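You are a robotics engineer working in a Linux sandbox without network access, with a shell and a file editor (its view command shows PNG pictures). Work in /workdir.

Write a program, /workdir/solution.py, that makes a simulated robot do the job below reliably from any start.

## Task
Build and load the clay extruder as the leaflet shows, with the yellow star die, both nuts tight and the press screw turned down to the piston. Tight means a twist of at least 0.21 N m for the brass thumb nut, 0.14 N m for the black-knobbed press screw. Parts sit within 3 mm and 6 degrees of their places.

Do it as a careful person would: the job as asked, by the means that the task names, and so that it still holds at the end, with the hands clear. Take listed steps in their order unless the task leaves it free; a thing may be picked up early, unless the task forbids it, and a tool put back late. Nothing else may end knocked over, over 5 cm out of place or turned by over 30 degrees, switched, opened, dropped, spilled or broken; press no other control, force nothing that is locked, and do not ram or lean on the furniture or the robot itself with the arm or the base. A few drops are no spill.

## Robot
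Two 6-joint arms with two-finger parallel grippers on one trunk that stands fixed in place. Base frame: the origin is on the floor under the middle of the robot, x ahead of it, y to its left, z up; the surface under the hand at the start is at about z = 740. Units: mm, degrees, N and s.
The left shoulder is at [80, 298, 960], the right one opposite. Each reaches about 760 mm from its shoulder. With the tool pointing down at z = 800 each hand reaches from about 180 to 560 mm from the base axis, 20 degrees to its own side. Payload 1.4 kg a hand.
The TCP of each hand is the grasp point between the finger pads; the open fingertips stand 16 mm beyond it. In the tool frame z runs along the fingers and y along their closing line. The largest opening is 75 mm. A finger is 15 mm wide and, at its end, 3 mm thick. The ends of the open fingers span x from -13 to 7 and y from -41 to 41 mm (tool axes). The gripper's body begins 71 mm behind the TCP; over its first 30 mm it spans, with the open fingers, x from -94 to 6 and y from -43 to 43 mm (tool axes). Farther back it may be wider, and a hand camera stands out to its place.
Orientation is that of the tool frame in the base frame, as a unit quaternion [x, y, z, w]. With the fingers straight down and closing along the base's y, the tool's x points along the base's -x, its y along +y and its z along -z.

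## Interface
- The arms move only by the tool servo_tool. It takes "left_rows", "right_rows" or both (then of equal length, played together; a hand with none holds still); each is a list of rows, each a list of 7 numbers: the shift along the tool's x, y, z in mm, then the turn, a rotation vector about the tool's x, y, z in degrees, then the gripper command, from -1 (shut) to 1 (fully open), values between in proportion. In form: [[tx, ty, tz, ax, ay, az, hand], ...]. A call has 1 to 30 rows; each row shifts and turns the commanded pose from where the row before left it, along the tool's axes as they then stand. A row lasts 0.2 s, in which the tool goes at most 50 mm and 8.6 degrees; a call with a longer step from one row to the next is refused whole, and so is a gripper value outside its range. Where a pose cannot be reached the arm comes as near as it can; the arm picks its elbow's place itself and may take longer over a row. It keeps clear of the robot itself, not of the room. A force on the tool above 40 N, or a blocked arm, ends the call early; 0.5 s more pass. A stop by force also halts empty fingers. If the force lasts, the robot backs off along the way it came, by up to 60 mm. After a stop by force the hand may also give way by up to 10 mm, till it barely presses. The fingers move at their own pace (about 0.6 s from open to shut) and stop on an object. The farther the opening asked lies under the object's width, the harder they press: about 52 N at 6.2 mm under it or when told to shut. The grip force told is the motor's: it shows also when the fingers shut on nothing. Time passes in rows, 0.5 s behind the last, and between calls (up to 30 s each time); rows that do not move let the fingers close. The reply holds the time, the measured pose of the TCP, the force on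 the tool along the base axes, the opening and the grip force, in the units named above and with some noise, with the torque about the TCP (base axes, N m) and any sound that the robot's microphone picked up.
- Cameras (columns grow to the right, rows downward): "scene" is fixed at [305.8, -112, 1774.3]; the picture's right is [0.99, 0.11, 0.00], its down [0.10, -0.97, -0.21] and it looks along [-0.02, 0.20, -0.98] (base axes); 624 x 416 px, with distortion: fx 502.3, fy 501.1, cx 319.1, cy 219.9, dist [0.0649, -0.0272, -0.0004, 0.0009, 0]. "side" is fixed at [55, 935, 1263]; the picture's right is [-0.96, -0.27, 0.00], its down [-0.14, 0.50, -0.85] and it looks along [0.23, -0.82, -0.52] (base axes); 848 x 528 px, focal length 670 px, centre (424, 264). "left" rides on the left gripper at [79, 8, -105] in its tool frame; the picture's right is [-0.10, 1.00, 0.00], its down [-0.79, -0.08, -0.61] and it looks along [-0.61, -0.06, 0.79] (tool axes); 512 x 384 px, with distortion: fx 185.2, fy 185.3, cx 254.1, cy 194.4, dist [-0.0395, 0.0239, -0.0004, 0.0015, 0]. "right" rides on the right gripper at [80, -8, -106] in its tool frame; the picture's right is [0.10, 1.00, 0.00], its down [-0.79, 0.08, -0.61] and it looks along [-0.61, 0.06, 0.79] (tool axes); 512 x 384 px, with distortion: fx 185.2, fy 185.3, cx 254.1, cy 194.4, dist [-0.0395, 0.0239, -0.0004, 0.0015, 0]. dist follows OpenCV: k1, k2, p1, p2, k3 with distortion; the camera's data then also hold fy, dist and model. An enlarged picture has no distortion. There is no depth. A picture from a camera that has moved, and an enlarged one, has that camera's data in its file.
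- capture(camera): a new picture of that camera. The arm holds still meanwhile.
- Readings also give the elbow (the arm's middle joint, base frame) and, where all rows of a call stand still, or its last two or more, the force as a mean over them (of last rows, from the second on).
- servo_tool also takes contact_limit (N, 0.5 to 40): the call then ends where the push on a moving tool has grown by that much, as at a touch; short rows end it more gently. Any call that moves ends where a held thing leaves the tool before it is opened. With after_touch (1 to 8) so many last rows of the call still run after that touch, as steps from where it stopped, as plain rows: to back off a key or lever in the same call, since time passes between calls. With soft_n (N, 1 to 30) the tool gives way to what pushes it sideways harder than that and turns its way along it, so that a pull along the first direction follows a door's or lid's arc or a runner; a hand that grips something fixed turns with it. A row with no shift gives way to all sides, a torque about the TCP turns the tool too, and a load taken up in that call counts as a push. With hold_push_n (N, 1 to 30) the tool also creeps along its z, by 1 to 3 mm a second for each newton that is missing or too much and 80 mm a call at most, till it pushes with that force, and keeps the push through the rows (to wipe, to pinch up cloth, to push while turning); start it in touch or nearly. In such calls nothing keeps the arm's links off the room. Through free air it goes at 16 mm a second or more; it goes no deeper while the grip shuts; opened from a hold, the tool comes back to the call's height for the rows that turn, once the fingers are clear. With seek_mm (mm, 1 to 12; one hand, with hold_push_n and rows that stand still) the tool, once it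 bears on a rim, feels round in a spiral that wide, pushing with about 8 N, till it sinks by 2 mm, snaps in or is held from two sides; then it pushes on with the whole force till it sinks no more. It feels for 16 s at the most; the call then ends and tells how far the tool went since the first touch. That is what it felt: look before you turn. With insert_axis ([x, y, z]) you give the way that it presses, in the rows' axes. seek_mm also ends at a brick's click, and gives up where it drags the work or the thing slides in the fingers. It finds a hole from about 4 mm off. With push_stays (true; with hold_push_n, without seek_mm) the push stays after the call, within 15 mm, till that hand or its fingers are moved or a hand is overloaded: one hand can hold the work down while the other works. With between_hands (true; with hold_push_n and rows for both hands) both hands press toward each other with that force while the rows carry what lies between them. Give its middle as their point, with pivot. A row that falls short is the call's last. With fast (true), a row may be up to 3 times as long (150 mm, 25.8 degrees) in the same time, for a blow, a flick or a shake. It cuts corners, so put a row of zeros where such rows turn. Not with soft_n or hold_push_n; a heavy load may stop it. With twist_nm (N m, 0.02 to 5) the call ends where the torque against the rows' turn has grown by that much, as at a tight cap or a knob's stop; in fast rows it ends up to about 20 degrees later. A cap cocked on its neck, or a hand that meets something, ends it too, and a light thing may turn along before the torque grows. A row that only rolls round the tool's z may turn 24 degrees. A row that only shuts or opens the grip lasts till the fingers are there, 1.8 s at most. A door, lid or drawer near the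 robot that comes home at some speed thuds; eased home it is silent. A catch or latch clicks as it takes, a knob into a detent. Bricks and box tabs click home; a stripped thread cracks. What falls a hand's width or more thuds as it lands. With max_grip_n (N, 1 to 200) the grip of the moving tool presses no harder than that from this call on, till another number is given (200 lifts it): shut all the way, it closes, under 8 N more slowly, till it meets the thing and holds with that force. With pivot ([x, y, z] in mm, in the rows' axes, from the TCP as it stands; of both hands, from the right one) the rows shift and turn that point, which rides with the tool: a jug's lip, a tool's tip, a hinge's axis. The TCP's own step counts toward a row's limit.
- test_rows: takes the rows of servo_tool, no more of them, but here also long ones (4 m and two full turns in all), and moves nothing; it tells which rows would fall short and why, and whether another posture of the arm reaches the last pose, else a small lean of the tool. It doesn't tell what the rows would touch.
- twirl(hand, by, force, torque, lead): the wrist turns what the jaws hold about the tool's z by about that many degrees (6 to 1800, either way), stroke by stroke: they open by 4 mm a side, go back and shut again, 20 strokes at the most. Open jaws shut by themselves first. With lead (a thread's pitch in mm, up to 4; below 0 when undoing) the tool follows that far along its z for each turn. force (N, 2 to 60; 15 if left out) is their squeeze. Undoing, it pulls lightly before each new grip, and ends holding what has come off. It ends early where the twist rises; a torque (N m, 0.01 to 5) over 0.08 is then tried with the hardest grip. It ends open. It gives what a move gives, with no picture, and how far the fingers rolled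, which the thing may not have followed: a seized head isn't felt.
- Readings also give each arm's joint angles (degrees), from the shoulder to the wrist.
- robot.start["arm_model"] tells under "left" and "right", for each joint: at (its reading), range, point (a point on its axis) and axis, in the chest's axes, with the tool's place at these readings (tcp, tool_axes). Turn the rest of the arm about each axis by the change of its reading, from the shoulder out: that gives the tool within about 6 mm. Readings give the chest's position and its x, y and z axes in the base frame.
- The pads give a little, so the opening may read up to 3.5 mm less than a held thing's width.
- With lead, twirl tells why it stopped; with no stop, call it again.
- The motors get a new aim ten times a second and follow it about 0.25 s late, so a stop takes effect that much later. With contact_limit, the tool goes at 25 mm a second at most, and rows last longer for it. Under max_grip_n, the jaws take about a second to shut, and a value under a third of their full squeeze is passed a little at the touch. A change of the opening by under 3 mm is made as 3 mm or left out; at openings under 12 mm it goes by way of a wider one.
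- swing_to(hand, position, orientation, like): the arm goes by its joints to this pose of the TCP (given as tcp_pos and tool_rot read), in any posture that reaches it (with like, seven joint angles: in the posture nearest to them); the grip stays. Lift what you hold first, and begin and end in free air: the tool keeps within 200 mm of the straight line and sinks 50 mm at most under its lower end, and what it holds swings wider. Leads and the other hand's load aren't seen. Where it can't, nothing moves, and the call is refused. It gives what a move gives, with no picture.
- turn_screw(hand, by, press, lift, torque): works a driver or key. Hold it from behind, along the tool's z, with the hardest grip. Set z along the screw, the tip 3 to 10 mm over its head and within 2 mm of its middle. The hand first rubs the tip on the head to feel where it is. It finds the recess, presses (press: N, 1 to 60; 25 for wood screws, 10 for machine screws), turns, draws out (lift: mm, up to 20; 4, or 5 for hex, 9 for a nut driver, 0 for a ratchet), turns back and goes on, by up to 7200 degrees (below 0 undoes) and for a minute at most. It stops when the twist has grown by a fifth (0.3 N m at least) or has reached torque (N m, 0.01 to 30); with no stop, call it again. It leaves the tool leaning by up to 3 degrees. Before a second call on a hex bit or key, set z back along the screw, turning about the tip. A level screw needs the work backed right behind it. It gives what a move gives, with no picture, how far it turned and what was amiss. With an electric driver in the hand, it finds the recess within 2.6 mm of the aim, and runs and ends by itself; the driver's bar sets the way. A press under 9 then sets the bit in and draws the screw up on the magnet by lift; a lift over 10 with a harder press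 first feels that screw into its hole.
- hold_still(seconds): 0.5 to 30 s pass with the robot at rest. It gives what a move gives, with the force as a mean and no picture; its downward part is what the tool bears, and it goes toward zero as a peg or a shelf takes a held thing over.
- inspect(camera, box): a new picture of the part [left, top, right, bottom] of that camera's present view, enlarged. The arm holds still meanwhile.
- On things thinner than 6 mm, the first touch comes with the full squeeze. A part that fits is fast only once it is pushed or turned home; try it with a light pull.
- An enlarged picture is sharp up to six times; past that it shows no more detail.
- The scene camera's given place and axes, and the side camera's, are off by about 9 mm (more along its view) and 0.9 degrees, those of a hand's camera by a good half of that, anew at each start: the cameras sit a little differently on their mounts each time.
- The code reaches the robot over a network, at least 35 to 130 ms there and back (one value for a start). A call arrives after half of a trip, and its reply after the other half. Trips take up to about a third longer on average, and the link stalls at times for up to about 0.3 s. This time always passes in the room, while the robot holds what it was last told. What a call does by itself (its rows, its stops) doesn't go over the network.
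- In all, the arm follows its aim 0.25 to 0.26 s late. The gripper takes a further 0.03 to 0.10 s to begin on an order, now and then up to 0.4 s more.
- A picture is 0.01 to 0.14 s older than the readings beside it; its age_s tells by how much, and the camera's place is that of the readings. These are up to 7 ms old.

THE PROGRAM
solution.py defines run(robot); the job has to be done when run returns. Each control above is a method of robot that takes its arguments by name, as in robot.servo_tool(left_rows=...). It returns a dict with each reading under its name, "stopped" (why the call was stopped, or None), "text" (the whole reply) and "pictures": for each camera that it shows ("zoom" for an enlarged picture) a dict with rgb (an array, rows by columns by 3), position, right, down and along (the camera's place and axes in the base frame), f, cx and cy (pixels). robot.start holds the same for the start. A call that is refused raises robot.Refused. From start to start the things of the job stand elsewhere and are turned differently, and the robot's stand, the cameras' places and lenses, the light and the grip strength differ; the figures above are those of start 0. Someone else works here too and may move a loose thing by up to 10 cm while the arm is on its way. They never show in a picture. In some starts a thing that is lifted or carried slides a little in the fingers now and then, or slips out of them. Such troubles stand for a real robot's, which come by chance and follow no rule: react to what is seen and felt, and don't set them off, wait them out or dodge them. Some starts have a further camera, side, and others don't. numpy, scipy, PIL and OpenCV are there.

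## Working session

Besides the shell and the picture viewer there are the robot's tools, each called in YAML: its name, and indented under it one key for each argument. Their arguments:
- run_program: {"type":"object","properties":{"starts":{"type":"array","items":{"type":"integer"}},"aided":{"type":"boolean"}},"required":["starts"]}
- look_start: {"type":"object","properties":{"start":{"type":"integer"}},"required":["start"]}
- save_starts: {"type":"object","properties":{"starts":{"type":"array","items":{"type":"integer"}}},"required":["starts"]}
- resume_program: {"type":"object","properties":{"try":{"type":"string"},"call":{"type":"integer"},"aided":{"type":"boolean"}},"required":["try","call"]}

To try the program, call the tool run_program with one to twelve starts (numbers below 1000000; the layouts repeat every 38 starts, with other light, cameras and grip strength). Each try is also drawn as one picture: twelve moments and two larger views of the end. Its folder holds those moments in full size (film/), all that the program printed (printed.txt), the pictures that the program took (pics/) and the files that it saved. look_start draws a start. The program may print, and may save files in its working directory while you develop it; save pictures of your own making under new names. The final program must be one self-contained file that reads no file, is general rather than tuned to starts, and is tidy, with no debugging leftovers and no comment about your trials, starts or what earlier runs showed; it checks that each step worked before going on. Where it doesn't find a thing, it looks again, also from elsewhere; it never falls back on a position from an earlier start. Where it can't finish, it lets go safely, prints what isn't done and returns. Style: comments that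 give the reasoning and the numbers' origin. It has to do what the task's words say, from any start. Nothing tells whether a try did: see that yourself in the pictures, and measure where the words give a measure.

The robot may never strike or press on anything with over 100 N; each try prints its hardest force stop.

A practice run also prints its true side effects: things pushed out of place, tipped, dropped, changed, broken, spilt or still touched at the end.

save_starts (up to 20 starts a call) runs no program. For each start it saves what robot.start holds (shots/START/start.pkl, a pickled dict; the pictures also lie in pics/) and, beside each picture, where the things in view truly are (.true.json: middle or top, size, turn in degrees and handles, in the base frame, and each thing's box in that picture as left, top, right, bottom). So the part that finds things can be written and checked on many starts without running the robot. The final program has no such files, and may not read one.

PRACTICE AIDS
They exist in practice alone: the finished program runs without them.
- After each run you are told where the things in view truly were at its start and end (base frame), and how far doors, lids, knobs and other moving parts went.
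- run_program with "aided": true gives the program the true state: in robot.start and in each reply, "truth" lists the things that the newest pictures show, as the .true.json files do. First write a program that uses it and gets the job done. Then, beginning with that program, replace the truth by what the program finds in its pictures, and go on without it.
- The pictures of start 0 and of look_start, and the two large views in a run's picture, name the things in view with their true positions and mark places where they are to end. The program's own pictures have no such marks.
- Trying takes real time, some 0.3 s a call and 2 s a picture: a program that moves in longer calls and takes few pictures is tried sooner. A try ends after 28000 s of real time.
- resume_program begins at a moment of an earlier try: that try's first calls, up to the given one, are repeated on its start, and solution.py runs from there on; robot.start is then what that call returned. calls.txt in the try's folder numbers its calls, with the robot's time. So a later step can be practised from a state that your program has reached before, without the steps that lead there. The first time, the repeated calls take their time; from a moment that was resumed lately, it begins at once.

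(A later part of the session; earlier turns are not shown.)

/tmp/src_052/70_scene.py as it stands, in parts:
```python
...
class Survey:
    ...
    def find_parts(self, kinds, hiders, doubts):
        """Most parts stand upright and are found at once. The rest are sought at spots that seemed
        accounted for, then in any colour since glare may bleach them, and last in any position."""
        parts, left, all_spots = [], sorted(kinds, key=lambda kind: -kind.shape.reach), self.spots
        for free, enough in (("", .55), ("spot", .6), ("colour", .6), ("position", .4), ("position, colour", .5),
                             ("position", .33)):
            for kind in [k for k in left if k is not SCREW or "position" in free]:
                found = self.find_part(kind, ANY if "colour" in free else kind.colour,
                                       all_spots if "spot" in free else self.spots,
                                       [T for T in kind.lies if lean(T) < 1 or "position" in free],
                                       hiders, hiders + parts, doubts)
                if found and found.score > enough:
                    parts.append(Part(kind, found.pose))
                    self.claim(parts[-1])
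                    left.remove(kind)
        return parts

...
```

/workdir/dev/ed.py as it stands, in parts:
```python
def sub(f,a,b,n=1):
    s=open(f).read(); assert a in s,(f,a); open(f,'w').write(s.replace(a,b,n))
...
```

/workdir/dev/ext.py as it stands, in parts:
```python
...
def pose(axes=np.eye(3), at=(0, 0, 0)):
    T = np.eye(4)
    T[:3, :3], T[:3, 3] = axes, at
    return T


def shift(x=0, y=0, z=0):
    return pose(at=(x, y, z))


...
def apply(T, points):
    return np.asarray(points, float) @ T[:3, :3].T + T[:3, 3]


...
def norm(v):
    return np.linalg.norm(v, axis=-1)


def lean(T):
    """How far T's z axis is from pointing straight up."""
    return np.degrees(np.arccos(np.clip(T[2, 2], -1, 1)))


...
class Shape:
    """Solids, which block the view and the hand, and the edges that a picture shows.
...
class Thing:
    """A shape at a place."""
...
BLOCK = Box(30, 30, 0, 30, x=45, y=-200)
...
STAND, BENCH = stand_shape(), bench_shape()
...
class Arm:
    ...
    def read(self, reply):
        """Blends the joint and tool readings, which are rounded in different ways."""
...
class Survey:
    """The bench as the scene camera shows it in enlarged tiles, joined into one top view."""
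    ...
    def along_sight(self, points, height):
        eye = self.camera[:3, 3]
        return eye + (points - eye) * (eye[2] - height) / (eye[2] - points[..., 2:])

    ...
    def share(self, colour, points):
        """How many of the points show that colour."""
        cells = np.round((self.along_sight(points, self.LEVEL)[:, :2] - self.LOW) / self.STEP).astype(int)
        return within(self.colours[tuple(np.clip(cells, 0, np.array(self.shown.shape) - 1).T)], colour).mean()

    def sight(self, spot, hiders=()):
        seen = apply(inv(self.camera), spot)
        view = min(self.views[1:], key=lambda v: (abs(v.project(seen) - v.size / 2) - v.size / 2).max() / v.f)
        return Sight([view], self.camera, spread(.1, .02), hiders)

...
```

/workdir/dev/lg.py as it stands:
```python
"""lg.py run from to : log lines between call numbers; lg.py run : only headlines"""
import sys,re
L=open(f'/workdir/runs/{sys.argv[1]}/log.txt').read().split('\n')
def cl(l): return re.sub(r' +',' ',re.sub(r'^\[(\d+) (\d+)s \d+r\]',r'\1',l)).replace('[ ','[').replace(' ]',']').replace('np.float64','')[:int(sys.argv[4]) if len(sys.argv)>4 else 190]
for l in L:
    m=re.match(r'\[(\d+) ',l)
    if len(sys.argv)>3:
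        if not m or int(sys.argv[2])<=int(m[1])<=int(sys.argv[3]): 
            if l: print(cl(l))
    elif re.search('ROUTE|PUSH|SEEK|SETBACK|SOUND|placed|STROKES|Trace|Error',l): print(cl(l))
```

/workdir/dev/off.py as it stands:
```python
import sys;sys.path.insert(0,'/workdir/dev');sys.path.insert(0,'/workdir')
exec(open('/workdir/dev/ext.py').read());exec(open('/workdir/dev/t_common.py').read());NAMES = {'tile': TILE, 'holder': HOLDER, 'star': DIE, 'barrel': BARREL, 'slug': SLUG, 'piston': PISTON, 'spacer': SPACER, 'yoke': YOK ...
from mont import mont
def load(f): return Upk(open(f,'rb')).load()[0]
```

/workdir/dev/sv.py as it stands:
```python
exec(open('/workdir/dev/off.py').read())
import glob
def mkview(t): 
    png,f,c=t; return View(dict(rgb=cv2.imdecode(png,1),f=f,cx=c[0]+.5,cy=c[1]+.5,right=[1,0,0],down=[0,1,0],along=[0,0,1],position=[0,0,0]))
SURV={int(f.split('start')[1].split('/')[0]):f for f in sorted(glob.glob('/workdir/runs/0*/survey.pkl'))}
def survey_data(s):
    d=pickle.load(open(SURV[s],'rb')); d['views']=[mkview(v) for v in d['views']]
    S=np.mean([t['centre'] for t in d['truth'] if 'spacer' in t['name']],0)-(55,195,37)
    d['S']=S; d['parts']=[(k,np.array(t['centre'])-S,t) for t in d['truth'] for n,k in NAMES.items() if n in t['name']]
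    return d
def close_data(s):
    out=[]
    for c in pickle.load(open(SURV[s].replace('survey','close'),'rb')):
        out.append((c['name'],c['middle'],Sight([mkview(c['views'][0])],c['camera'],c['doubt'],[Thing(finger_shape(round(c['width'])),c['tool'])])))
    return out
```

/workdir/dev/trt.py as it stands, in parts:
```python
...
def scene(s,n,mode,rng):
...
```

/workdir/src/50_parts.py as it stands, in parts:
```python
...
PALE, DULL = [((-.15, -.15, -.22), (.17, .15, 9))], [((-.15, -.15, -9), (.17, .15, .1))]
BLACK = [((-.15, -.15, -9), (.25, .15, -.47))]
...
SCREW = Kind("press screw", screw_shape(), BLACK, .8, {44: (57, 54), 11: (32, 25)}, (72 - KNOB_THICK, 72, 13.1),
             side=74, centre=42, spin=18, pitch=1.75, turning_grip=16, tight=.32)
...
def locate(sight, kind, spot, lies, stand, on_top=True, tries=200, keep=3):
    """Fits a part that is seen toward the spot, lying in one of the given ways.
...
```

```bash
cd /workdir; cat src/50_parts.py; cat dev/tsv2.py; cat src/90_run.py
```

```text
# ------------------------------------------------------------------ the parts

class Kind:
    """A kind of part: its shape, which has its origin in the middle of its foot, and how to grip it.

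    holds       for each width that the fingers may close on, along y: the heights that their tips
                may reach down to, which leave the part's lower end free for what it goes into
    ends        the heights of its end faces, and how far from its axis the pads take those
    offsets     how far along x from its middle it may be gripped
    alike       in how many turns about its axis it looks the same; two_ended, also end for end
    side        its lean when tipped over
    centre      the height of its centre of mass, if that isn't in the middle of its bulk
    spin        the doubt about its turn round its axis, where that shows in a picture
    squeeze     the grip (N) that carries it; turning_grip, the one that runs it down its thread
    tight       the reading of Arm.twist_on (N m) at which it counts as tight. That may be a third
                too high and scatters by 0.03, so it is set to over twice what the task asks
    """

    def __init__(self, name, shape, colour, weight, holds, ends=None, offsets=(0,), alike=24, two_ended=False,
                 side=90, centre=None, spin=.1, squeeze=200, pitch=0, turning_grip=0, tight=0):
        self.name, self.shape, self.colour, self.weight, self.squeeze = name, shape, colour, weight, squeeze
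        self.width, self.round, self.two_ended = max(holds), alike == 24, two_ended
        self.turns, self.side, self.spin = np.array([Rz(360 / alike * k) for k in range(alike)]), Rx(side), spin
        self.pitch, self.turning_grip, self.tight = pitch, turning_grip, tight
        self.head = shape.solids[0].middle      # the middle of its bulk
        self.centre = self.head if centre is None else np.array([0, 0, centre])     # of its mass
        pads = []
        for (width, tips), tilt, x in product(holds.items(), np.arange(-120, 121, 7.5), offsets):
            # A tilt lets a corner of the fingertips dip lower.
            corner = np.radians(min(abs(tilt), 45))
            dip = (FINGER_Z[-1] - PADS[2]) * np.cos(corner) + FINGER_FRONT * np.sin(corner)
            for rank, tip in enumerate(tips):
                at, cost = shift(x, 0, tip + dip) @ Ry(-tilt) @ DOWN, rank + abs(x) / (2 if self.round else 20)
                pads.append((at, width, cost))
                if not two_ended and abs(tilt) <= 60:       # for a part that lies upside down
                    below = self.flipped(np.eye(4)) @ at if width == self.width else at @ DOWN
                    pads.append((below, width, cost + 2))
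        if ends:
            low, high, out = ends
            pads += [(shift(0, out, (low + high) / 2) @ Rx(90) @ Rz(yaw), high - low, 5) for yaw in (0, 180)]
        grips = []
        for at, width, cost in pads:
            tool, hand = at @ shift(z=-PADS[2]), hand_balls(round(width) + 6)
            if ((shape.distance(apply(tool, hand[:, :3])) - hand[:, 3]).min() > 2.2
                    and shape.distance(apply(at, [(0, 0, 2)]))[0] < 1):
                grips.append((tool, width, cost))
        self.grips, self.widths, self.grip_costs = map(np.array, zip(*grips))

    @cached_property
    def lies(self):
        """Ways in which the part may lie, some 20 degrees apart."""
        yaws = [0] if self.round else range(0, 360 // len(self.turns), 20)
        flat = [np.eye(4)] if self.two_ended else [np.eye(4), Rx(180)]
        return ([Rz(yaw) @ T for T in flat for yaw in yaws]
                + [Rz(yaw) @ self.side for yaw in range(0, 180 if self.two_ended else 360, 22)])

    def lies_like(self, place):
        """The ways of lying that could be mistaken for this one from afar."""
        axes = pose(place[:3, :3])
        ways = [axes] if self.two_ended else [axes, axes @ Rx(180)]
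        return ways + [T for T in self.lies if self.round and lean(T) % 180 < 1 and norm(T[2] - axes[2]) > .1]

    def rests(self, tipped):
        """The ways in which a part that now leans so far may be laid down on its way to being upright."""
        flat = [Rz(yaw) for yaw in range(0, 1 if self.round else 180, 45)]
        rests = [] if self is SCREW else list(flat)
        if self.round and tipped > 45:
            rests += [Rz(yaw) @ self.side for yaw in range(0, 180 if self.two_ended else 360, 45)]
        if tipped > 135 and not self.two_ended:
            rests += [T @ Rx(180) for T in flat]
        if tipped > 135 and self in (HOLDER, YOKE):     # a bar is turned over by way of its end
            rests += [Rz(yaw) @ Ry(90) for yaw in range(0, 360, 45)]
        return rests

    @cached_property
    def inside(self):
        """Points all through the part's bulk."""
        bulk = self.shape.solids[0]
        points = np.random.default_rng(0).uniform(bulk.low, bulk.high, (300, 3))
        return points[np.all([bulk.distance(points) < -1, *(h.distance(points) > 1 for h in self.shape.holes)], 0)]

    @cached_property
    def disc(self):
        """Level offsets from the part's middle that stay on the part."""
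        a = np.arange(24) * np.pi / 12
        return self.width * np.c_[np.cos(a), np.sin(a), 0 * a] * np.tile([.15, .3, .45], 8)[:, None]

    def flipped(self, place):
        """The place with the part's bulk turned end for end."""
        return place @ shift(z=2 * self.head[2]) @ Rx(180)

    def alike(self, place):
        """All poses that come to the same as this one. Those of a tipped round part begin with its y level."""
        ends = [T for T in (place, self.flipped(place)) if lean(T) < 135] if self.two_ended else [place]
        if self.round and 8 < lean(place) < 172:
            ends = [T @ Rz(np.degrees(np.arctan2(-T[2, 1], -T[2, 0]))) for T in ends]
        return np.vstack([T @ self.turns for T in ends])


# A colour is a list of ranges of the three numbers in Survey.colours, measured in all kinds of
# light. Glare bleaches brass and clay, the piston's top is glossy, and steel mirrors anything.
ANY = [((-9, -9, -9), (9, 9, 9))]
PALE, DULL = [((-.15, -.15, -.22), (.17, .15, 9))], [((-.15, -.15, -9), (.17, .15, .1))]
BLACK = [((-.15, -.15, -9), (.25, .15, -.47))]
YELLOW, RED = [((-.12, -9, -.15), (.14, -.04, 9))], [((.12, -.18, -.5), (9, .15, 9))]
BRASS = [((-.1, -9, -9), (.45, -.45, 9)), ((-.1, -9, .17), (.15, .03, 9))]
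TERRACOTTA = [((.28, -.55, -.7), (.8, -.12, 9)), ((.1, -.55, .14), (.8, -.12, 9))]

# Weights (N) follow from size and material, and pitches from the travel in a number of turns.
KNOB_THICK = 19     # with its hub; toward its rim it tapers and slips out of the pads
TILE = Kind("white tile", tile_shape(), PALE, 1, {50: (4.5,)}, alike=4, two_ended=True)
HOLDER = Kind("die holder", holder_shape(), PALE, 2.3, {58: (2.2,)}, offsets=range(-48, 29, 4), alike=2)
DIE = Kind("yellow star die", puck_shape(23, 13, 1, 1), YELLOW, .4, {46: (6.2,)}, (0, 13, 14), two_ended=True)
BARREL = Kind("barrel", barrel_shape(), ANY, 1.5, {55: (35, 44)}, (0, 60, 22))
SLUG = Kind("clay slug", puck_shape(19, 40, 2.4, 2.7), TERRACOTTA, 1, {38: (24,)}, (0, 40, 4), two_ended=True,
            squeeze=15)
PISTON = Kind("piston", puck_shape(19.3, 24, 1.3, 1.4), DULL, .4, {38.6: (13.5,)}, (0, 24, 4), two_ended=True)
SPACER = Kind("spacer", spacer_shape(), ANY, .9, {15.6: (48, 57)}, offsets=(0, 3, -3), two_ended=True)
YOKE = Kind("yoke", yoke_shape(), RED, 4, {36: (2,)}, offsets=(0, -20, 20), alike=2)
NUT = Kind("thumb nut", nut_shape(), BRASS, .7, {29: (5, 2, -1, 7.5)}, (5, 15, 15),
           pitch=1.25, turning_grip=30, tight=.46)
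SCREW = Kind("press screw", screw_shape(), BLACK, .8, {44: (57, 54), 11: (32, 25)}, (72 - KNOB_THICK, 72, 13.1),
             side=74, centre=42, spin=18, pitch=1.75, turning_grip=16, tight=.32)

# The leaflet's steps. The heights follow from the parts' sizes: where a part's foot
# meets what it goes into or onto, where it is let go, and where it ends.
# Some go into a part that has play of its own, which is then measured, too.
Step = namedtuple("Step", "kind spot entry release seat into", defaults=[None])
STEPS = (Step(TILE, shift(), 12, 10, 10),
         Step(HOLDER, Rz(90), ROD_TOP, 42, 42),
         Step(DIE, shift(), 54, 50, 50, HOLDER),
         Step(BARREL, shift(), 63, 54, 54, DIE),
         Step(SLUG, shift(), 114, 92.5, 63, BARREL),
         Step(PISTON, shift(), 114, 103, 103, BARREL),
         *(Step(SPACER, shift(y=y), ROD_TOP, 54, 54) for y in RODS),
         Step(YOKE, Rz(90), ROD_TOP, 128, 128),
         *(Step(NUT, shift(y=y), ROD_TOP, 145.3, 138) for y in RODS),
         Step(SCREW, shift(), 143, 137.6, 127, YOKE))
LAST_STEP = {step.kind: step for step in STEPS}


class Part(Thing):
    """A perched part lies on what is built; a rejected one has been seen there, but not in its seat."""

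    rejected = False

    def __init__(self, kind, place, perched=False):
        super().__init__(kind.shape, place)
        self.kind, self.perched = kind, perched


def floor_under(points, stand):
    """The height of the table, the board or the stand's plate under each point."""
    floor = TABLE
    for box, at in ((BOARD, np.eye(4)), (STAND.solids[0], stand.place)):
        off = abs((points - apply(at, box.middle)) @ at[:3, :2]) - (box.high - box.low)[:2] / 2
        inside = -np.maximum(off[..., 0], off[..., 1])
        # A step counts in full from 2.5 mm inside, since a part may lean against its side.
        floor = floor + (box.high[2] - box.low[2]) * np.clip(inside / 2.5, 0, 1)
    return floor


def settled(kind, place, stand, slack=.1):
    """The place after the part has tipped about its centre of mass till it can sink no further.
    It stays as it is while that centre lies less than the slack beyond its support."""
    centre = apply(place, kind.centre)
    axes = place[:3, :3]
    tips = np.array([(0, 0, 0, x, y, 0) for x in (0, -1, 1) for y in (0, -1, 1)])
    for size in (4, 1, .25):
        for _ in range(12):
            tried = twist(size * tips)[:, :3, :3] @ axes
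            skin = (kind.shape.skin[::2] - kind.centre) @ tried.transpose(0, 2, 1) + centre
            lifts = (floor_under(skin, stand) - skin[..., 2]).max(1)
            least = (lifts + slack * np.radians(size * norm(tips))).argmin()
            axes = tried[least]
            if least == 0:
                break
    return pose(axes, centre - axes @ kind.centre + (0, 0, lifts[least]))


def uneven(kind, place, stand):
    """Whether a part that lies about there may reach across a step of the floor."""
    skin = apply(place, kind.shape.skin[::5])
    return np.ptp(floor_under(skin + np.array([(4, 4, 0), (-4, -4, 0)])[:, None], stand)) > 1


def resting_doubt(kind, place, along, up, tilt, yaw):
    """The doubt about a part that lies on something, from sigmas in level axes through its bulk."""
    level = inv(place) @ shift(*apply(place, kind.head))
    cov = carried(spread(along, along, up, tilt, tilt, yaw), level) + spread(.05, .05)
    if kind.round:
        cov[5], cov[:, 5], cov[5, 5] = 0, 0, kind.spin ** 2
    return cov


def held_doubt(kind, place, slide=0, swing=0):
    """The doubt about a part at a place in the tool's frame, if it may have slid and swung between the pads."""
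    pads = inv(place) @ shift(*PADS)
    cov = carried(spread(.4, 1, .4, .7, 1.5, .8) + spread(slide, 0, slide, 0, swing, 0), pads)
    # A round part may roll a little between the pads as they close, but it keeps its height.
    along = np.cross(pads[:3, 1], (0, 0, 1))
    cov[:3, :3] += np.outer(along, along) * (1.5 if kind.round else .5) ** 2
    return cov + spread(.01, .01, .01, .01, .01, kind.spin)


def find_swung(sight, kind, tool, place):
    """The likeliest place (tool's frame) of a part that has swung far about the line between the pads."""
    hinge, cov = inv(place) @ shift(*PADS), held_doubt(kind, place, 3, 5)
    guesses = [inv(sight.camera) @ tool @ place @ hinge @ Ry(angle) @ inv(hinge) for angle in range(24, 337, 12)]
    likeliest = best([sight.search(kind.shape, guess, cov, tries=200) for guess in guesses], 2)
    return inv(tool) @ max((sight.find(kind.shape, sight.camera @ T, cov) for T in likeliest), key=evidence).pose


def evidence(found):
    """Chance alone puts a quarter of the edge points on a step. Few things lie upside down."""
    return (found.score - .25) * found.count * (.8 if lean(found.pose) > 135 else 1)


def grid(low, high, step):
    """Points on a level grid, at the height of low."""
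    return np.array([(x, y, low[2]) for x, y in product(*(np.arange(low[i], high[i], step) for i in (0, 1)))])


def best(pairs, count):
    """From pairs of merit and item, so many items of the highest merit."""
    return [item for _, item in sorted(pairs, key=lambda pair: -pair[0])[:count]]


def locate(sight, kind, spot, lies, stand, on_top=True, tries=200, keep=3):
    """Fits a part that is seen toward the spot, lying in one of the given ways.

    The spot is the middle of the part's bulk or, if on_top and the part lies flat, of its top.
    """
    shape, eye, to_camera = kind.shape, sight.camera[:3, 3], inv(sight.camera)

    def lay(place, point, through):
        """Slides the point along its line of sight till the part rests."""
        height = through[2]
        for _ in range(3):
            aim = eye + (through - eye) * (eye[2] - height) / (eye[2] - through[2])
            slack = 4.5 if lean(place) % 180 < 1 else .1
            place = settled(kind, shift(*aim - apply(place, point)) @ place, stand, slack)
            height = apply(place, point)[2]
        return place

    def doubt(place, along, yaw):
        tilt = 3 if lean(place) % 180 > 1 and uneven(kind, place, stand) else 1
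        return resting_doubt(kind, place, along, tilt / 3, tilt, yaw)

    def search(place, slack):
        cov = doubt(place, slack, 9)
        if kind is SPACER and on_top and lean(place) > 45:     # a lying tube's spot may be either end
            cov[2, 2] += 25 ** 2
        merit, found = sight.search(shape, to_camera @ place, cov, tries=tries)
        return merit, sight.camera @ found

    tops = [(on_top and lean(T) % 180 < 1) * T[2, :3] * (shape.solids[0].high - kind.head)[2] for T in lies]
    places = best([search(lay(T, kind.head + top, spot), 4) for T, top in zip(lies, tops)], keep)
    # Near a step, a few mm decide whether the part lies level or tips over it.
    tipped = []
    for place in places:
        head, known = apply(place, kind.head), [place]
        for offset in ((6, 6, 0), (-6, -6, 0), (6, -6, 0), (-6, 6, 0)) if uneven(kind, place, stand) else ():
            other = settled(kind, shift(*offset) @ place, stand)
            if all(norm(other[:3, 2] - T[:3, 2]) > .12 for T in known):
                known.append(other)
                tipped.append(search(other, 5))
    fits = []
    for place in places + best(tipped, keep):
        guess = lay(place, kind.head, apply(place, kind.head))
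        guess = guess if norm(guess[:3, 2] - place[:3, 2]) < .2 else place
        fits.append(sight.find(shape, guess, doubt(guess, 2, 5), wide=not on_top))
    return max(fits, key=evidence)


class Relief:
    """The height of the highest known thing over each square of the bench. Nothing stays on a rod's tip."""

    LOW, STEP = np.array([-300, -600]), 2

    def __init__(self, things):
        cells = np.indices((330, 600)).reshape(2, -1).T
        sky = np.c_[self.LOW + self.STEP * cells, np.full(len(cells), 500)]
        heights = np.full(len(cells), TABLE, np.float32)
        for thing in (GROUND, *things):
            near = np.flatnonzero(norm((sky - thing.middle)[:, :2]) < thing.shape.reach)
            start, way = apply(inv(thing.place), sky[near]), 1e-9 - thing.place[2:3, :3]
            for solid in thing.shape.solids:
                a, b = solid.span(start, way)
                for hole in thing.shape.holes:
                    c, d = hole.span(start, way)
                    a = np.where((c < a + .1) & (d > a), d, a)
                hit = (a < b - .1) & (solid.high[0] - solid.low[0] > 9)
                heights[near[hit]] = np.maximum(heights[near[hit]], 500 - a[hit])
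        self.heights = cv2.erode(heights.reshape(330, 600), np.ones((3, 3)))    # a part may lean against a side

    def under(self, points):
        cells = np.clip(np.round((points[..., :2] - self.LOW) / self.STEP).astype(int), 0, (329, 599))
        return self.heights[cells[..., 0], cells[..., 1]]

    def drop(self, kind, axes, spots):
        """The poses of a part that is lowered over each spot, without turning, till it touches."""
        skin = (kind.shape.skin[::len(kind.shape.skin) // 70] - kind.head) @ axes.T
        places = np.tile(pose(axes, -axes @ kind.head), (len(spots), 1, 1))
        places[:, :2, 3] += spots[:, :2]
        places[:, 2, 3] += (self.under(spots[:, None] + skin) - skin[:, 2]).max(1)
        return places

    def bears(self, kind, place):
        """Whether the part would stay so, since no tip of 10 degrees lets it sink by much."""
        tips = [Rz(yaw) @ Rx(10) @ Rz(-yaw) @ place for yaw in range(0, 360, 45)]
        spot = apply(place, [kind.head])
        heights = [apply(self.drop(kind, T[:3, :3], spot)[0], kind.centre)[2] for T in (place, *tips)]
        return min(heights) > heights[0] - 1.5


def rummage(sights, kind, spots, relief):
    """Fits a part that may lie over any of the spots, at any slant and on top of anything; best fit first.

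    In one picture so free a search may take other things' edges for the part's. Pictures
    from several sides agree only on the part itself.
    """
    shape, random = kind.shape, np.random.default_rng(0)
    bare = [Sight(sight.views, sight.camera, sight.doubt, []) for sight in sights]
    spots = spots[np.argsort(norm(spots - spots.mean(0)))]

    def likeliest(sights, places, blur):
        merit = sum(sight.rate(shape, places, blur) for sight in sights)
        return merit.max(), places[merit.argmax()]

    def rested(place):
        return relief.drop(kind, place[:3, :3], apply(place, [kind.head]))[0]

    def doubt(place, along, tilt):
        return resting_doubt(kind, place, along, .7, tilt, tilt)

    slanted = [twist((0, 0, 0, *random.normal(size=3) * 15)) @ T for T in kind.lies * (12 if kind.round else 40)]
    ways = [T[:3, :3] for T in kind.lies + slanted] + list(Rotation.random(200, 0).as_matrix())
    found = [likeliest(bare, relief.drop(kind, axes, spots), 2.5) for axes in ways]
    for count, along, tilt, blur in ((60, 2, 5, 2), (40, 1.5, 3.5, 1.3), (20, 1, 2, .8), (10, .5, 1, .5)):
        draws = np.vstack([np.zeros(6), random.normal(size=(400, 6))])
        found = [likeliest(sights, T @ twist(draws @ np.linalg.cholesky(doubt(T, along, tilt)).T), blur)
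                 for T in (rested(T) if blur > 1 else T for T in best(found, count))]
    fits = []
    for place in best(found, 6):
        if len(sights) == 1:    # one picture tells the distance poorly
            place = sights[0].find(shape, rested(place), doubt(place, 2, 2), wide=True).pose
        seen = [sight.find(shape, place, doubt(place, 1, 2)) for sight in sights]
        count = sum(fit.count for fit in seen)
        score = sum(fit.score * fit.count for fit in seen) / max(count, 1)
        # An unsteady pose is less likely, but the part may lean on a rod.
        fits.append(Fit(kind.flipped(place) if kind.two_ended and lean(place) > 90 else place, seen[0].cov,
                        score * (1 if relief.bears(kind, place) else .8), count / len(seen)))
    return sorted(fits, key=evidence, reverse=True)
"""tsv2.py run/sv_N.pkl ...: redo a first survey offline, picture to /tmp/sv.png"""
exec(open('/workdir/dev/sv.py').read())
_fp=Survey.find_part; SC={}
def fp(self,*a):
    f=_fp(self,*a)
    if f: SC[f.pose.tobytes()]=f
    if V: print('   ',a[0].name,len(a[2]),len(a[3]),f and (round(f.score,2),round(f.count),apply(f.pose,a[0].head).round(),round(lean(f.pose))))
    return f
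Survey.find_part=fp; V='-v' in sys.argv
for f in [a for a in sys.argv[1:] if a!='-v']:
    d=pickle.load(open(f,'rb')); stand=Thing(STAND,d['stand']); S=Survey([mkview(v) for v in d['views']],d['camera'],stand)
    cl=S.find_clutter(); spots=list(S.spots)
    for c in cl+[Thing(Shape(BLOCK))]: S.claim(c)
    S.claim(stand,20)
    found=S.find_parts([st.kind for st in STEPS],[stand,Thing(Shape(BLOCK))],lambda s:0)
    n=f.split('_')[-1][:-4]; line=re.search(r'\[%s [^\]]*\] SURVEY.*'%n,open(os.path.dirname(f)+'/log.txt').read()).group(0)
    items=[(a,np.array(b.split(','),float)) for a,b,c in re.findall(r"\('([^']*)', array\(\[([^\]]*)\]\), (\d+)",line)]
    print(f.split('runs/')[-1],len(found),'DIFF',[(p.kind.name,p.place[:3,3].round()) for p in found if min([norm(b-p.place[:3,3]) for a,b in items if a==p.kind.name],default=99)>6],' '.join(f"{p.kind.name.split()[-1]}:{SC[p.place.tobytes()].score:.2f}/{evidence(SC[p.place.tobytes()]):.0f}" for p in found),flush=True)
    im=np.clip(S.image[...,::-1],0,255).astype(np.uint8).copy(); eye=d['camera'][:3,3]; im=cv2.resize(im,None,fx=2,fy=2)
    def px(P): P=eye+(P-eye)*((eye[2]-8)/(eye[2]-P[:,2]))[:,None]; return (2*(P[:,:2]-S.LOW)/S.STEP)[:,::-1].round().astype(int)
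    for p in found: cv2.putText(im,p.kind.name.split()[-1],tuple(px(p.middle[None])[0]+(10,-20)),0,.5,(0,255,0),1)
    for u in px(np.array(spots).reshape(-1,3)): cv2.circle(im,tuple(u),2,(255,0,255),-1)
    cv2.imwrite('/tmp/sv.png',im)


def run(robot):
    job, done = Job(robot), 0
    try:
        job.prepare()
        while done < len(STEPS) and job.carry_out(done + 1, STEPS[done]):
            done += 1
    except Setback as trouble:
        print(f"Could not begin: {trouble}.")
    job.finish()
    if done < len(STEPS):
        print("Not done:", ", ".join(step.kind.name for step in STEPS[done:]))
```

```bash
cd /workdir; python3 dev/lg.py 052_start32 | cut -c1-260 | head -60; ls runs/052_start32/ | head -40; ls runs/0{46,47,50,52}_start*/sv_*.pkl | wc -l
```

```text
81 ROUTE white tile left 4.39 50 [-2.59 0. 21.3 0. -15. 0.] [-2.59 0. 31.3] True
114 placed white tile 53.0 0.6 168.0 [-0.46 0.27 0.4 -0.04 0.15 0.02]
120 ROUTE die holder left 6.18 58 [-22.59 0. 19. 0. -15. 0.] [0.15 22.19 61.32] True
151 placed die holder 70.7 0.63 394.0 [0.69 0.59 0.38 0.24 -0.46 179.91]
167 ROUTE press screw left 3.96 11 [9.24 0. 44.31 0. 67.5 0.] [-160.03 152.7 25.36] False
170 SETBACK the press screw is not where it was
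183 ROUTE press screw left 8.24 11 [9.24 0. 44.31 0. 67.5 0.] [-160.03 152.7 25.36] False
195 ROUTE press screw left 6.0 11 [9.66 0. 43.07 0. 75. 0.] [-160.03 151.39 25.42] False
198 ROUTE press screw left 8.93 11 [9.24 0. 44.31 0. 67.5 0.] [-160.03 152.7 25.36] False
205 ROUTE yellow star die left 4.03 46 [-1.31 0. 22.59 0. -7.5 0.] [-1.7 -1.15 72.28] True
236 placed yellow star die 50.5 0.62 177.2 [-0.05 0.34 0.41 -0.25 0.35 -0.11]
241 ROUTE barrel left 0.83 55 [-2.59 0. 51.8 0. -15. 0.] [-0.93 2.86 104.83] True
279 placed barrel 67.0 0.74 304.0 [-1.51 0.03 -0.94 -0.38 0.74 -75.05]
284 ROUTE clay slug left 3.83 38 [-2.59 0. 40.8 0. -15. 0.] [-2.58 -0.7 133.36] True
315 placed clay slug 49.9 0.49 72.8 [-0.34 0.64 -0.62 -0.26 0.24 -14.88]
319 ROUTE piston left 3.83 38.6 [-2.59 0. 30.3 0. -15. 0.] [-2.78 -0.12 133.24] True
348 placed piston 50.8 0.66 156.4 [-0.59 0.92 0.12 -0.02 0.04 -15.22]
351 ROUTE spacer left 1.47 15.6 [-2.59 0. 64.8 0. -15. 0.] [-2.45 57.07 118.72] True
384 placed spacer 27.9 0.8 174.0 [0.76 -0.4 -0.39 -0.03 0.57 -14.94]
389 ROUTE spacer left 1.9 15.6 [-3.83 0. 64.92 0. -22.5 0.] [-3.59 -55.85 119.06] True
421 placed spacer 28.2 0.65 174.0 [0.82 -0.35 -0.07 -0.07 0.25 -30.08]
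426 ROUTE yoke left 2.97 36 [-22.59 0. 18.8 0. -15. 0.] [-0.04 21.45 146.98] True
467 placed yoke 49.6 0.66 391.2 [-0.6 -0.71 0.4 0.16 2.4 179.94]
470 ROUTE thumb nut left 0.1 29 [-1.31 0. 21.39 0. -7.5 0.] [-1.51 56.18 166.86] True
505 placed thumb nut 40.0 0.65 182.4 [-0.68 0.54 -0.2 -0.56 0.42 -24.69]
506 STROKES left 2.83 [-1.31 0. 21.39 0. -7.5 0.] 45
644 ROUTE thumb nut left 0.71 29 [-3.83 0. 21.92 0. -22.5 0.] [-2.74 -56.1 167.36] True
675 placed thumb nut 40.9 0.68 183.6 [-0.39 0.31 0.19 0.23 0.91 -39.49]
676 STROKES left 2.74 [-2.59 0. 21.8 0. -15. 0.] 30
810 SETBACK no hand gets at the press screw
829 SEEK press screw 69 3 [(0.26, 157, array([34., -162., 61.]), 23), (0.22, 156, array([35., -164., 60.]), 27), (0.22, 164, array([37., -167., 53.]), 94), (0.21, 161, array([37., -165., 48.
899 SETBACK the press screw is not to be seen
917 SEEK press screw 70 3 [(0.24, 161, array([36., -164., 49.]), 117), (0.23, 156, array([34., -164., 61.]), 25), (0.22, 152, array([35., -164., 60.]), 26), (0.21, 162, array([39., -166., 43
937 ROUTE press screw left 2.43 11 [-9.66 0. 30.9 -0. -105. -0.] [-151.64 101.85 21.7] False
945 SETBACK no hand gets at the press screw
963 SEEK press screw 65 3 [(0.2, 157, array([33., -164., 61.]), 24), (0.19, 157, array([35., -164., 60.]), 28), (0.14, 166, array([37., -161., 46.]), 145), (0.17, 166, array([37., -168., 51.
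1033 SETBACK the press screw is not to be seen
1053 SEEK press screw 66 3 [(0.21, 154, array([34., -165., 60.]), 21), (0.2, 156, array([35., -165., 59.]), 22), (0.16, 162, array([37., -168., 53.]), 92), (0.16, 165, array([41., -167., 47.
1129 SETBACK the press screw is not to be seen
1141 ROUTE press screw right 3.95 44 [-7.93 0. 71.57 0. -52.5 0.] [-2.63 -5.98 209.45] True
1145 ROUTE press screw right 3.23 11 [-8.66 0. 28.49 -0. -120. -0.] [-149.73 97.05 20.1] False
1147 SETBACK the press screw is not where it was
1165 SEEK press screw 68 3 [(0.22, 156, array([35., -164., 58.]), 27), (0.2, 166, array([38., -166., 43.]), 134), (0.2, 169, array([40., -167., 48.]), 98), (0.19, 165, array([38., -165., 45.
1253 ROUTE press screw left 8.09 11 [9.24 0. 44.31 0. 67.5 0.] [-157.64 202.78 25.06] False
1276 SETBACK the fingers missed the press screw
1279 SETBACK the left hand is caught
1295 ROUTE press screw left 13.79 44 [-8.66 0. 70.49 0. -60. 0.] [-7.32 0.9 208.41] True
1297 ROUTE press screw left 3.48 44 [-9.24 0. 69.31 0. -67.5 0.] [-160. 276.7 32.36] False
1299 SETBACK no hand gets at the press screw
1319 SEEK press screw 70 3 [(0.24, 152, array([33., -163., 60.]), 19), (0.21, 162, array([37., -167., 52.]), 93), (0.21, 165, array([38., -168., 51.]), 94), (0.21, 165, array([37., -166., 46
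1339 ROUTE press screw right 3.66 44 [-7.93 0. 71.57 0. -52.5 0.] [-2.63 -5.98 209.45] True
1341 SETBACK the press screw is not where it was
calls.txt
ck_118.pkl
ck_154.pkl
ck_239.pkl
ck_282.pkl
ck_317.pkl
ck_349.pkl
ck_387.pkl
ck_424.pkl
ck_468.pkl
ck_624.pkl
ck_642.pkl
ck_784.pkl
ck_79.pkl
ck_808.pkl
film
film.png
fits
log.txt
pics
printed.txt
seek_1053.pkl
seek_1165.pkl
seek_1319.pkl
seek_829.pkl
seek_917.pkl
seek_963.pkl
solution.py
sv_1004.pkl
sv_1010.pkl
sv_1018.pkl
sv_1026.pkl
sv_1033.pkl
sv_1045.pkl
sv_1060.pkl
sv_1072.pkl
sv_1079.pkl
sv_1086.pkl
sv_1093.pkl
sv_1100.pkl
273
```

```bash
cd /workdir; f=$(ls runs/052_start32/sv_1[0-9].pkl); python3 dev/tsv2.py -v $f | cut -c1-300
```

```text
    die holder 58 9 (np.float64(0.86), 269, array([ -0., 374.,   5.]), 0)
    yoke 53 9 (np.float64(0.85), 226, array([ -60., -215.,    5.]), 0)
    barrel 49 1 (np.float64(0.71), 189, array([-72., 172.,  30.]), 1)
    spacer 45 1 (np.float64(0.82), 101, array([ 55., 161.,  37.]), 0)
    spacer 43 1 (np.float64(0.81), 100, array([ 55., 231.,  37.]), 1)
    white tile 41 5 (np.float64(0.83), 84, array([-140.,   85.,    6.]), 0)
    clay slug 39 1 (np.float64(0.65), 106, array([ -3., 246.,  20.]), 0)
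    yellow star die 38 1 (np.float64(0.72), 89, array([-104.,  -77.,    7.]), 0)
    piston 37 1 (np.float64(0.64), 97, array([-88., 362.,  12.]), 0)
    thumb nut 35 1 (np.float64(0.83), 92, array([-116., -291.,   10.]), 0)
    thumb nut 34 1 (np.float64(0.83), 92, array([-178., -261.,   10.]), 0)
    press screw 33 19 (np.float64(0.39), 163, array([-20., 442.,  11.]), 83)
    press screw 33 19 (np.float64(0.39), 163, array([-20., 442.,  11.]), 83)
    press screw 33 19 (np.float64(0.39), 163, array([-20., 442.,  11.]), 83)
052_start32/sv_15.pkl 12 DIFF [] holder:0.86/164 yoke:0.85/137 barrel:0.71/87 spacer:0.82/58 spacer:0.81/56 tile:0.83/49 slug:0.65/42 die:0.72/42 piston:0.64/38 nut:0.83/54 nut:0.83/53 screw:0.39/23
```

```bash
cd /workdir; cat runs/052_start32/printed.txt | tail -30 | cut -c1-200; python3 - <<'E'
import cv2
im=cv2.imread('/tmp/sv.png'); print(im.shape)
E
```

```text
Setback with the yellow star die: the press screw is not where it was.
Setback with the press screw: no hand gets at the press screw.
Setback with the press screw: the press screw is not to be seen.
Setback with the press screw: no hand gets at the press screw.
Setback with the press screw: the press screw is not to be seen.
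Setback with the press screw: the press screw is not to be seen.
Setback with the press screw: the press screw is not where it was.
Setback with the press screw: the fingers missed the press screw.
Setback with the press screw: the left hand is caught.
Setback with the press screw: no hand gets at the press screw.
Setback with the press screw: the press screw is not where it was.
Not done: press screw
(728, 1480, 3)
```

View /tmp/sv.png

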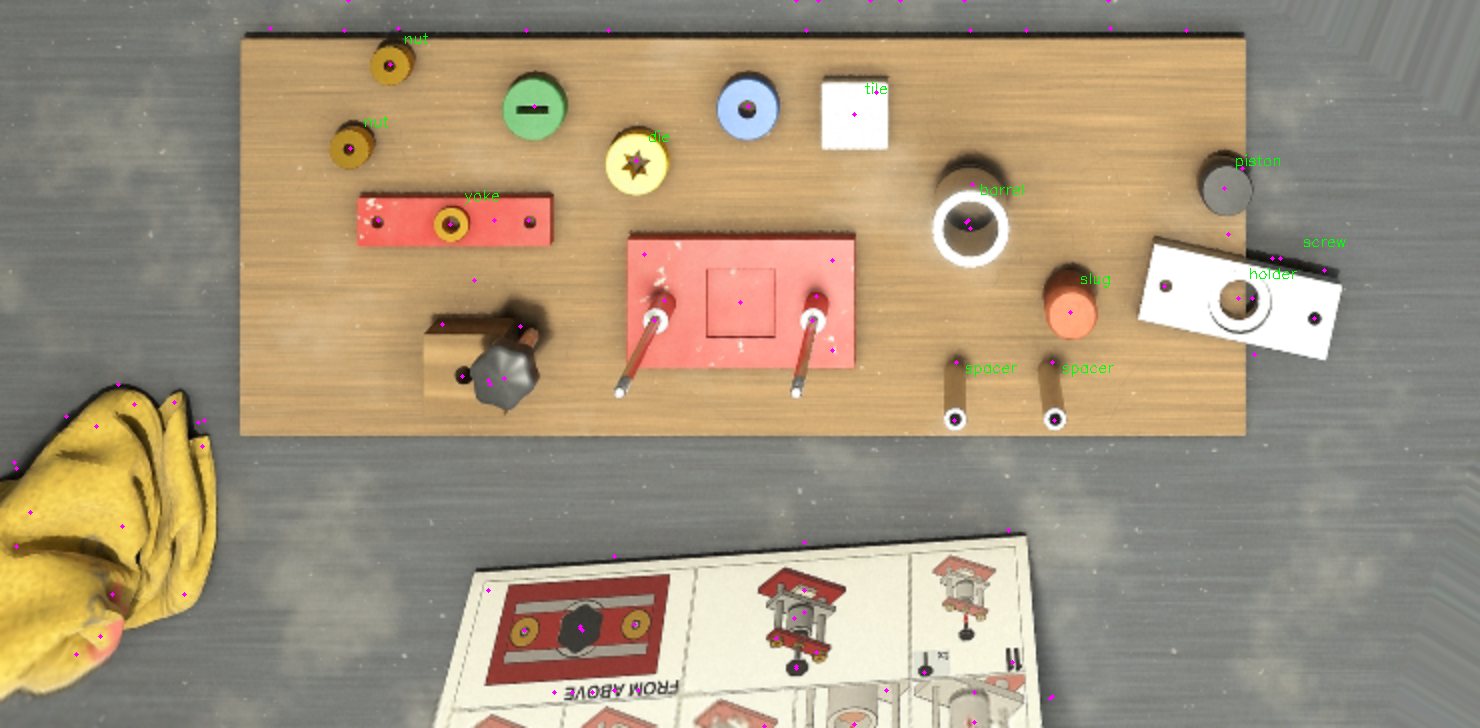

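```bash
cd /workdir; ls shots | tr '\n' ' '; echo; python3 - <<'E'
import json,glob
for f in sorted(glob.glob('shots/*/pics/*scene.true.json'))[:1]+glob.glob('shots/32/**/*scene.true.json',recursive=True):
    d=json.load(open(f))
    for t in (d if isinstance(d,list) else d.get('things',d)):
        if 'screw' in str(t.get('name','')) or 'block' in str(t.get('name','')): print(f,t)
E
sed -n 1,60p src/20_shapes.py | head -5; grep -n "def screw_shape" -A22 src/20_shapes.py
```

```text
0 1 10 11 12 13 14 15 16 17 18 19 2 3 4 5 6 7 8 9 
shots/0/pics/000_scene.true.json {'name': 'black-knobbed press screw', 'centre': [529.0, -16.0, 755.0], 'size': [44.0, 44.0, 72.0], 'yaw': -2.0, 'tilt': 74, 'foot_top_z': [719.0, 791.0], 'box': [423, 264, 460, 296]}

# --------------------------------------------------------------------- shapes

class Box:
    def __init__(self, half_x, half_y, bottom, top, x=0, y=0):
239:def screw_shape():
240-    s = Shape(Cylinder(20.5, 57.7, 72), Cylinder(5, 0, 53), Cylinder(11, 53, 57.7))
241-    s.wall(5.4, 2, 52).circle(3.7, 0, weight=.3).circle(9, 53.2, weight=.3).wall(22.3, 57.7, 69.5)
242-    a = np.arange(60) * np.pi / 30
243-    out, along = np.c_[np.cos(a), np.sin(a), 0 * a], np.c_[-np.sin(a), np.cos(a), 0 * a]
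244-    for z in 3.3 + 4 * np.arange(12):       # the thread's crests
245-        s.curve(5.5 * out[::6] + (0, 0, z), along[::6], .7)
246-    for z, radius, face in ((72, 18.7, 1), (69.5, 21.7, 1), (57.7, 21.7, -1)):      # the six-lobed knob
247-        s.rim((radius + 1.3 * np.cos(6 * a))[:, None] * out + (0, 0, z), face)
248-    return s
249-
250-
251-STAND, BENCH = stand_shape(), bench_shape()
252-GROUND = Thing(Shape(BOARD, Box(900, 900, TABLE - 50, TABLE)))
253-# The leaflet is an A3 card that leans back by 30 degrees; its origin is the middle of its foot.
254-LEAFLET = Shape(Box(152, 210, -6, 0, x=152)).rectangle(152, 210, 0, x=152)
255-LEAFLET_LEAN = Ry(-60.3)
256-# The slab that the arms stand on, in the robot's base frame.
257-PLATFORM = Shape(Box(121, 435, 790, 862, x=40))
258-# What the robot keeps its hands out of, as test_rows tells: the slab and a column at each shoulder.
259-BODY = Thing(Shape(*PLATFORM.solids, *(Cylinder(64, 862, 1010, 60, y) for y in (300, -300))))
260-
```

save_starts:
  starts: [32,70,108,30,68]

```text
shots/32: start.pkl, pics/000_scene.true.json, pics/000_right.true.json, pics/000_left.true.json, pics/000_side.true.json
shots/70: start.pkl, pics/000_scene.true.json, pics/000_right.true.json, pics/000_left.true.json, pics/000_side.true.json
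shots/108: start.pkl, pics/000_scene.true.json, pics/000_right.true.json, pics/000_left.true.json, pics/000_side.true.json
shots/30: start.pkl, pics/000_scene.true.json, pics/000_right.true.json, pics/000_left.true.json, pics/000_side.true.json
shots/68: start.pkl, pics/000_scene.true.json, pics/000_right.true.json, pics/000_left.true.json, pics/000_side.true.json
```

```bash
cd /workdir; python3 - <<'E'
import json,glob
for n in (32,70,108):
  for c in ('scene','side'):
    d=json.load(open(f'shots/{n}/pics/000_{c}.true.json'))
    for t in (d if isinstance(d,list) else d.get('things',d)):
        if 'screw' in str(t.get('name','')) : print(n,c,t)
E
ls runs/052_start32/pics | sed -n 1,5p; python3 dev/lg.py 052_start32 810 835 200 | grep -v "change\|drift" | head -20;  ls runs/052_start32/pics | grep -E "^8[12]"
```

```text
32 scene {'name': 'black-knobbed press screw', 'centre': [511.0, 11.0, 788.0], 'size': [44.0, 44.0, 72.0], 'yaw': 43.0, 'tilt': 0, 'foot_top_z': [752.0, 824.0], 'box': [327, 144, 350, 171]}
32 side {'name': 'black-knobbed press screw', 'centre': [511.0, 11.0, 788.0], 'size': [44.0, 44.0, 72.0], 'yaw': 43.0, 'tilt': 0, 'foot_top_z': [752.0, 824.0], 'box': [373, 252, 400, 298]}
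70 scene {'name': 'black-knobbed press screw', 'centre': [511.0, 11.0, 788.0], 'size': [44.0, 44.0, 72.0], 'yaw': 43.0, 'tilt': 0, 'foot_top_z': [752.0, 824.0], 'box': [386, 262, 413, 288]}
70 side {'name': 'black-knobbed press screw', 'centre': [511.0, 11.0, 788.0], 'size': [44.0, 44.0, 72.0], 'yaw': 43.0, 'tilt': 0, 'foot_top_z': [752.0, 824.0], 'box': [510, 329, 549, 376]}
108 scene {'name': 'black-knobbed press screw', 'centre': [511.0, 11.0, 788.0], 'size': [44.0, 44.0, 72.0], 'yaw': 43.0, 'tilt': 0, 'foot_top_z': [752.0, 824.0], 'box': [221, 275, 244, 298]}
108 side {'name': 'black-knobbed press screw', 'centre': [511.0, 11.0, 788.0], 'size': [44.0, 44.0, 72.0], 'yaw': 43.0, 'tilt': 0, 'foot_top_z': [752.0, 824.0], 'box': [401, 221, 428, 267]}
000_left.json
000_left.png
000_right.json
000_right.png
000_scene.json
810 SETBACK no hand gets at the press screw
821 scene stand 0.77 1875.8 [-0.13 0.81 -0.07 0.03 0.05 -0.47]
821 SURVEY [] 4
829 SEEK press screw 69 3 [(0.26, 157, array([34., -162., 61.]), 23), (0.22, 156, array([35., -164., 60.]), 27), (0.22, 164, array([37., -167., 53.]), 94), (0.21, 161, array([37., -165., 48.]), 120)] 
813_zoom.json
813_zoom.png
819_zoom.json
819_zoom.png
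826_zoom.json
826_zoom.png
```

```bash
cd /workdir; cp -r src /tmp/src_before_upright; python3 - <<'E'
exec(open('/workdir/dev/ed.py').read())
sub('70_scene.py','''            for kind in [k for k in left if k is not SCREW or "position" in free]:''','''            for kind in [k for k in left if k is not SCREW or free]:''')
E
python3 build.py t_common.py t_run.py; f=$(ls runs/052_start32/sv_1[0-9].pkl); python3 dev/tsv2.py -v $f | cut -c1-300 | tail -5; cat dev/sv.py | head -30
```

```text
    press screw 33 1 None
    press screw 33 19 (np.float64(0.39), 163, array([-20., 442.,  11.]), 83)
    press screw 33 19 (np.float64(0.39), 163, array([-20., 442.,  11.]), 83)
    press screw 33 19 (np.float64(0.39), 163, array([-20., 442.,  11.]), 83)
052_start32/sv_15.pkl 12 DIFF [] holder:0.86/164 yoke:0.85/137 barrel:0.71/87 spacer:0.82/58 spacer:0.81/56 tile:0.83/49 slug:0.65/42 die:0.72/42 piston:0.64/38 nut:0.83/54 nut:0.83/53 screw:0.39/23
exec(open('/workdir/dev/off.py').read())
import glob
def mkview(t): 
    png,f,c=t; return View(dict(rgb=cv2.imdecode(png,1),f=f,cx=c[0]+.5,cy=c[1]+.5,right=[1,0,0],down=[0,1,0],along=[0,0,1],position=[0,0,0]))
SURV={int(f.split('start')[1].split('/')[0]):f for f in sorted(glob.glob('/workdir/runs/0*/survey.pkl'))}
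def survey_data(s):
    d=pickle.load(open(SURV[s],'rb')); d['views']=[mkview(v) for v in d['views']]
    S=np.mean([t['centre'] for t in d['truth'] if 'spacer' in t['name']],0)-(55,195,37)
    d['S']=S; d['parts']=[(k,np.array(t['centre'])-S,t) for t in d['truth'] for n,k in NAMES.items() if n in t['name']]
    return d
def close_data(s):
    out=[]
    for c in pickle.load(open(SURV[s].replace('survey','close'),'rb')):
        out.append((c['name'],c['middle'],Sight([mkview(c['views'][0])],c['camera'],c['doubt'],[Thing(finger_shape(round(c['width'])),c['tool'])])))
    return out
```

```bash
cd /workdir; cat > /tmp/t1.py <<'E'
exec(open('/workdir/dev/sv.py').read())
d=pickle.load(open('/workdir/runs/052_start32/sv_15.pkl','rb')); stand=Thing(STAND,d['stand']); S=Survey([mkview(v) for v in d['views']],d['camera'],stand)
print(d['camera'][:3,3])
near=[s for s in S.spots if norm(s[:2]-(45,-180))<60]
hid=[stand,Thing(Shape(BLOCK))]
for s in near:
    f=locate(S.sight(s,hid),SCREW,s,[np.eye(4)],stand)
    ins=apply(f.pose,SCREW.inside)
    print(s,'share',S.share(BLACK,s+SCREW.disc).round(2),S.share(DULL,s+SCREW.disc).round(2),'fit',round(f.score,2),round(f.count),f.pose[:3,3].round(1),round(lean(f.pose)),S.share(BLACK,ins).round(2),S.share(DULL,ins).round(2))
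P=apply(shift(28,-159),SCREW.inside)
cells=np.round((S.along_sight(P,8)[:,:2]-S.LOW)/S.STEP).astype(int)
c=S.colours[tuple(cells.T)]
print(np.percentile(c,[5,25,50,75,95],axis=0).round(2))
E
python3 /tmp/t1.py
```

```text
[-428.77  159.04 1037.64]
[  18.  -223.5    8. ] share 0.0 0.0 fit 0.19 135 [   0.8 -189.3   -0. ] 1 0.0 0.0
[  19.5 -165.     8. ] share 0.04 0.04 fit 0.2 132 [   0.1 -151.5    0. ] 1 0.1 0.18
[  57.  -208.5    8. ] share 0.21 0.21 fit 0.18 108 [  19.2 -196.3    0. ] 1 0.03 0.03
[  58.5 -177.     8. ] share 0.75 1.0 fit 0.55 139 [  28.  -158.2    0.1] 1 0.64 0.99
[  63.  -187.5    8. ] share 0.75 0.83 fit 0.54 137 [  28.8 -158.9    0. ] 0 0.65 0.99
[  60. -189.    8.] share 0.71 0.79 fit 0.55 138 [  28.4 -158.6    0. ] 1 0.65 0.99
[[-0.01 -0.03 -0.84]
 [ 0.   -0.01 -0.69]
 [ 0.01  0.   -0.55]
 [ 0.02  0.01 -0.35]
 [ 0.05  0.03 -0.11]]
```

```bash
cd /workdir; python3 - <<'E'
exec(open('/workdir/dev/ed.py').read())
sub('70_scene.py','''            for kind in [k for k in left if k is not SCREW or free]:''','''            for kind in [k for k in left if k is not SCREW or "position" in free]:''')
sub('70_scene.py','''                             ("position", .33)):''','''                             ("position, spot", .45), ("position", .33)):''')
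E
python3 build.py t_common.py t_run.py; time python3 dev/tsv2.py runs/0{46,47,50,52}_start*/sv_1[0-9].pkl 2>&1 | sed -E 's/ (holder|yoke|barrel|spacer|tile|slug|die|piston|nut):[0-9.]+\/[0-9]+//g' | cut -c1-200
```

```text
046_start43/sv_15.pkl 12 DIFF [] screw:0.62/60
046_start52/sv_15.pkl 12 DIFF [] screw:0.48/38
046_start76/sv_15.pkl 12 DIFF [] screw:0.46/33
046_start77/sv_15.pkl 12 DIFF [] screw:0.52/44
046_start79/sv_15.pkl 12 DIFF [('piston', array([123., 254.,  -7.]))] screw:0.52/44
046_start80/sv_15.pkl 12 DIFF [] screw:0.60/57
046_start82/sv_15.pkl 12 DIFF [] screw:0.70/75
046_start83/sv_15.pkl 12 DIFF [] screw:0.47/35
046_start85/sv_15.pkl 12 DIFF [] screw:0.51/42
046_start87/sv_15.pkl 12 DIFF [] screw:0.55/50
046_start90/sv_15.pkl 12 DIFF [] screw:0.45/33
046_start92/sv_15.pkl 12 DIFF [] screw:0.56/50
047_start120/sv_15.pkl 12 DIFF [] screw:0.58/55
047_start125/sv_15.pkl 12 DIFF [] screw:0.49/39
047_start128/sv_15.pkl 12 DIFF [] screw:0.56/50
047_start129/sv_15.pkl 12 DIFF [] screw:0.51/41
047_start20/sv_15.pkl 12 DIFF [] screw:0.44/33
047_start21/sv_15.pkl 12 DIFF [] screw:0.52/44
047_start22/sv_15.pkl 12 DIFF [] screw:0.65/66
047_start23/sv_15.pkl 12 DIFF [] screw:0.58/54
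047_start24/sv_15.pkl 12 DIFF [] screw:0.57/49
047_start25/sv_15.pkl 12 DIFF [] screw:0.43/28
047_start26/sv_15.pkl 12 DIFF [] screw:0.52/46
047_start27/sv_15.pkl 12 DIFF [] screw:0.41/25
050_start121/sv_15.pkl 12 DIFF [] screw:0.51/43
050_start129/sv_15.pkl 12 DIFF [] screw:0.50/41
050_start163/sv_15.pkl 12 DIFF [] screw:0.55/48
050_start166/sv_15.pkl 12 DIFF [] screw:0.46/36
050_start23/sv_15.pkl 12 DIFF [] screw:0.58/54
050_start25/sv_15.pkl 12 DIFF [] screw:0.48/37
050_start58/sv_15.pkl 12 DIFF [] screw:0.43/27
050_start59/sv_15.pkl 12 DIFF [] screw:0.49/38
050_start60/sv_15.pkl 12 DIFF [] screw:0.62/60
050_start62/sv_15.pkl 12 DIFF [] screw:0.59/39
050_start64/sv_15.pkl 12 DIFF [] screw:0.48/37
050_start65/sv_15.pkl 12 DIFF [] screw:0.49/41
052_start204/sv_15.pkl 12 DIFF [] screw:0.61/61
052_start28/sv_15.pkl 12 DIFF [] screw:0.52/43
052_start29/sv_15.pkl 12 DIFF [] screw:0.37/20
052_start30/sv_15.pkl 12 DIFF [] screw:0.40/26
052_start31/sv_15.pkl 12 DIFF [] screw:0.63/63
052_start32/sv_15.pkl 12 DIFF [] screw:0.39/23
052_start33/sv_15.pkl 12 DIFF [] screw:0.38/21
052_start34/sv_15.pkl 12 DIFF [] screw:0.58/56
052_start35/sv_15.pkl 12 DIFF [] screw:0.42/27
052_start36/sv_15.pkl 12 DIFF [] screw:0.55/48
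052_start37/sv_15.pkl 12 DIFF [] screw:0.75/79
052_start97/sv_15.pkl 12 DIFF [] screw:0.53/48
real	7m50.785s
user	7m49.478s
sys	0m0.595s
```

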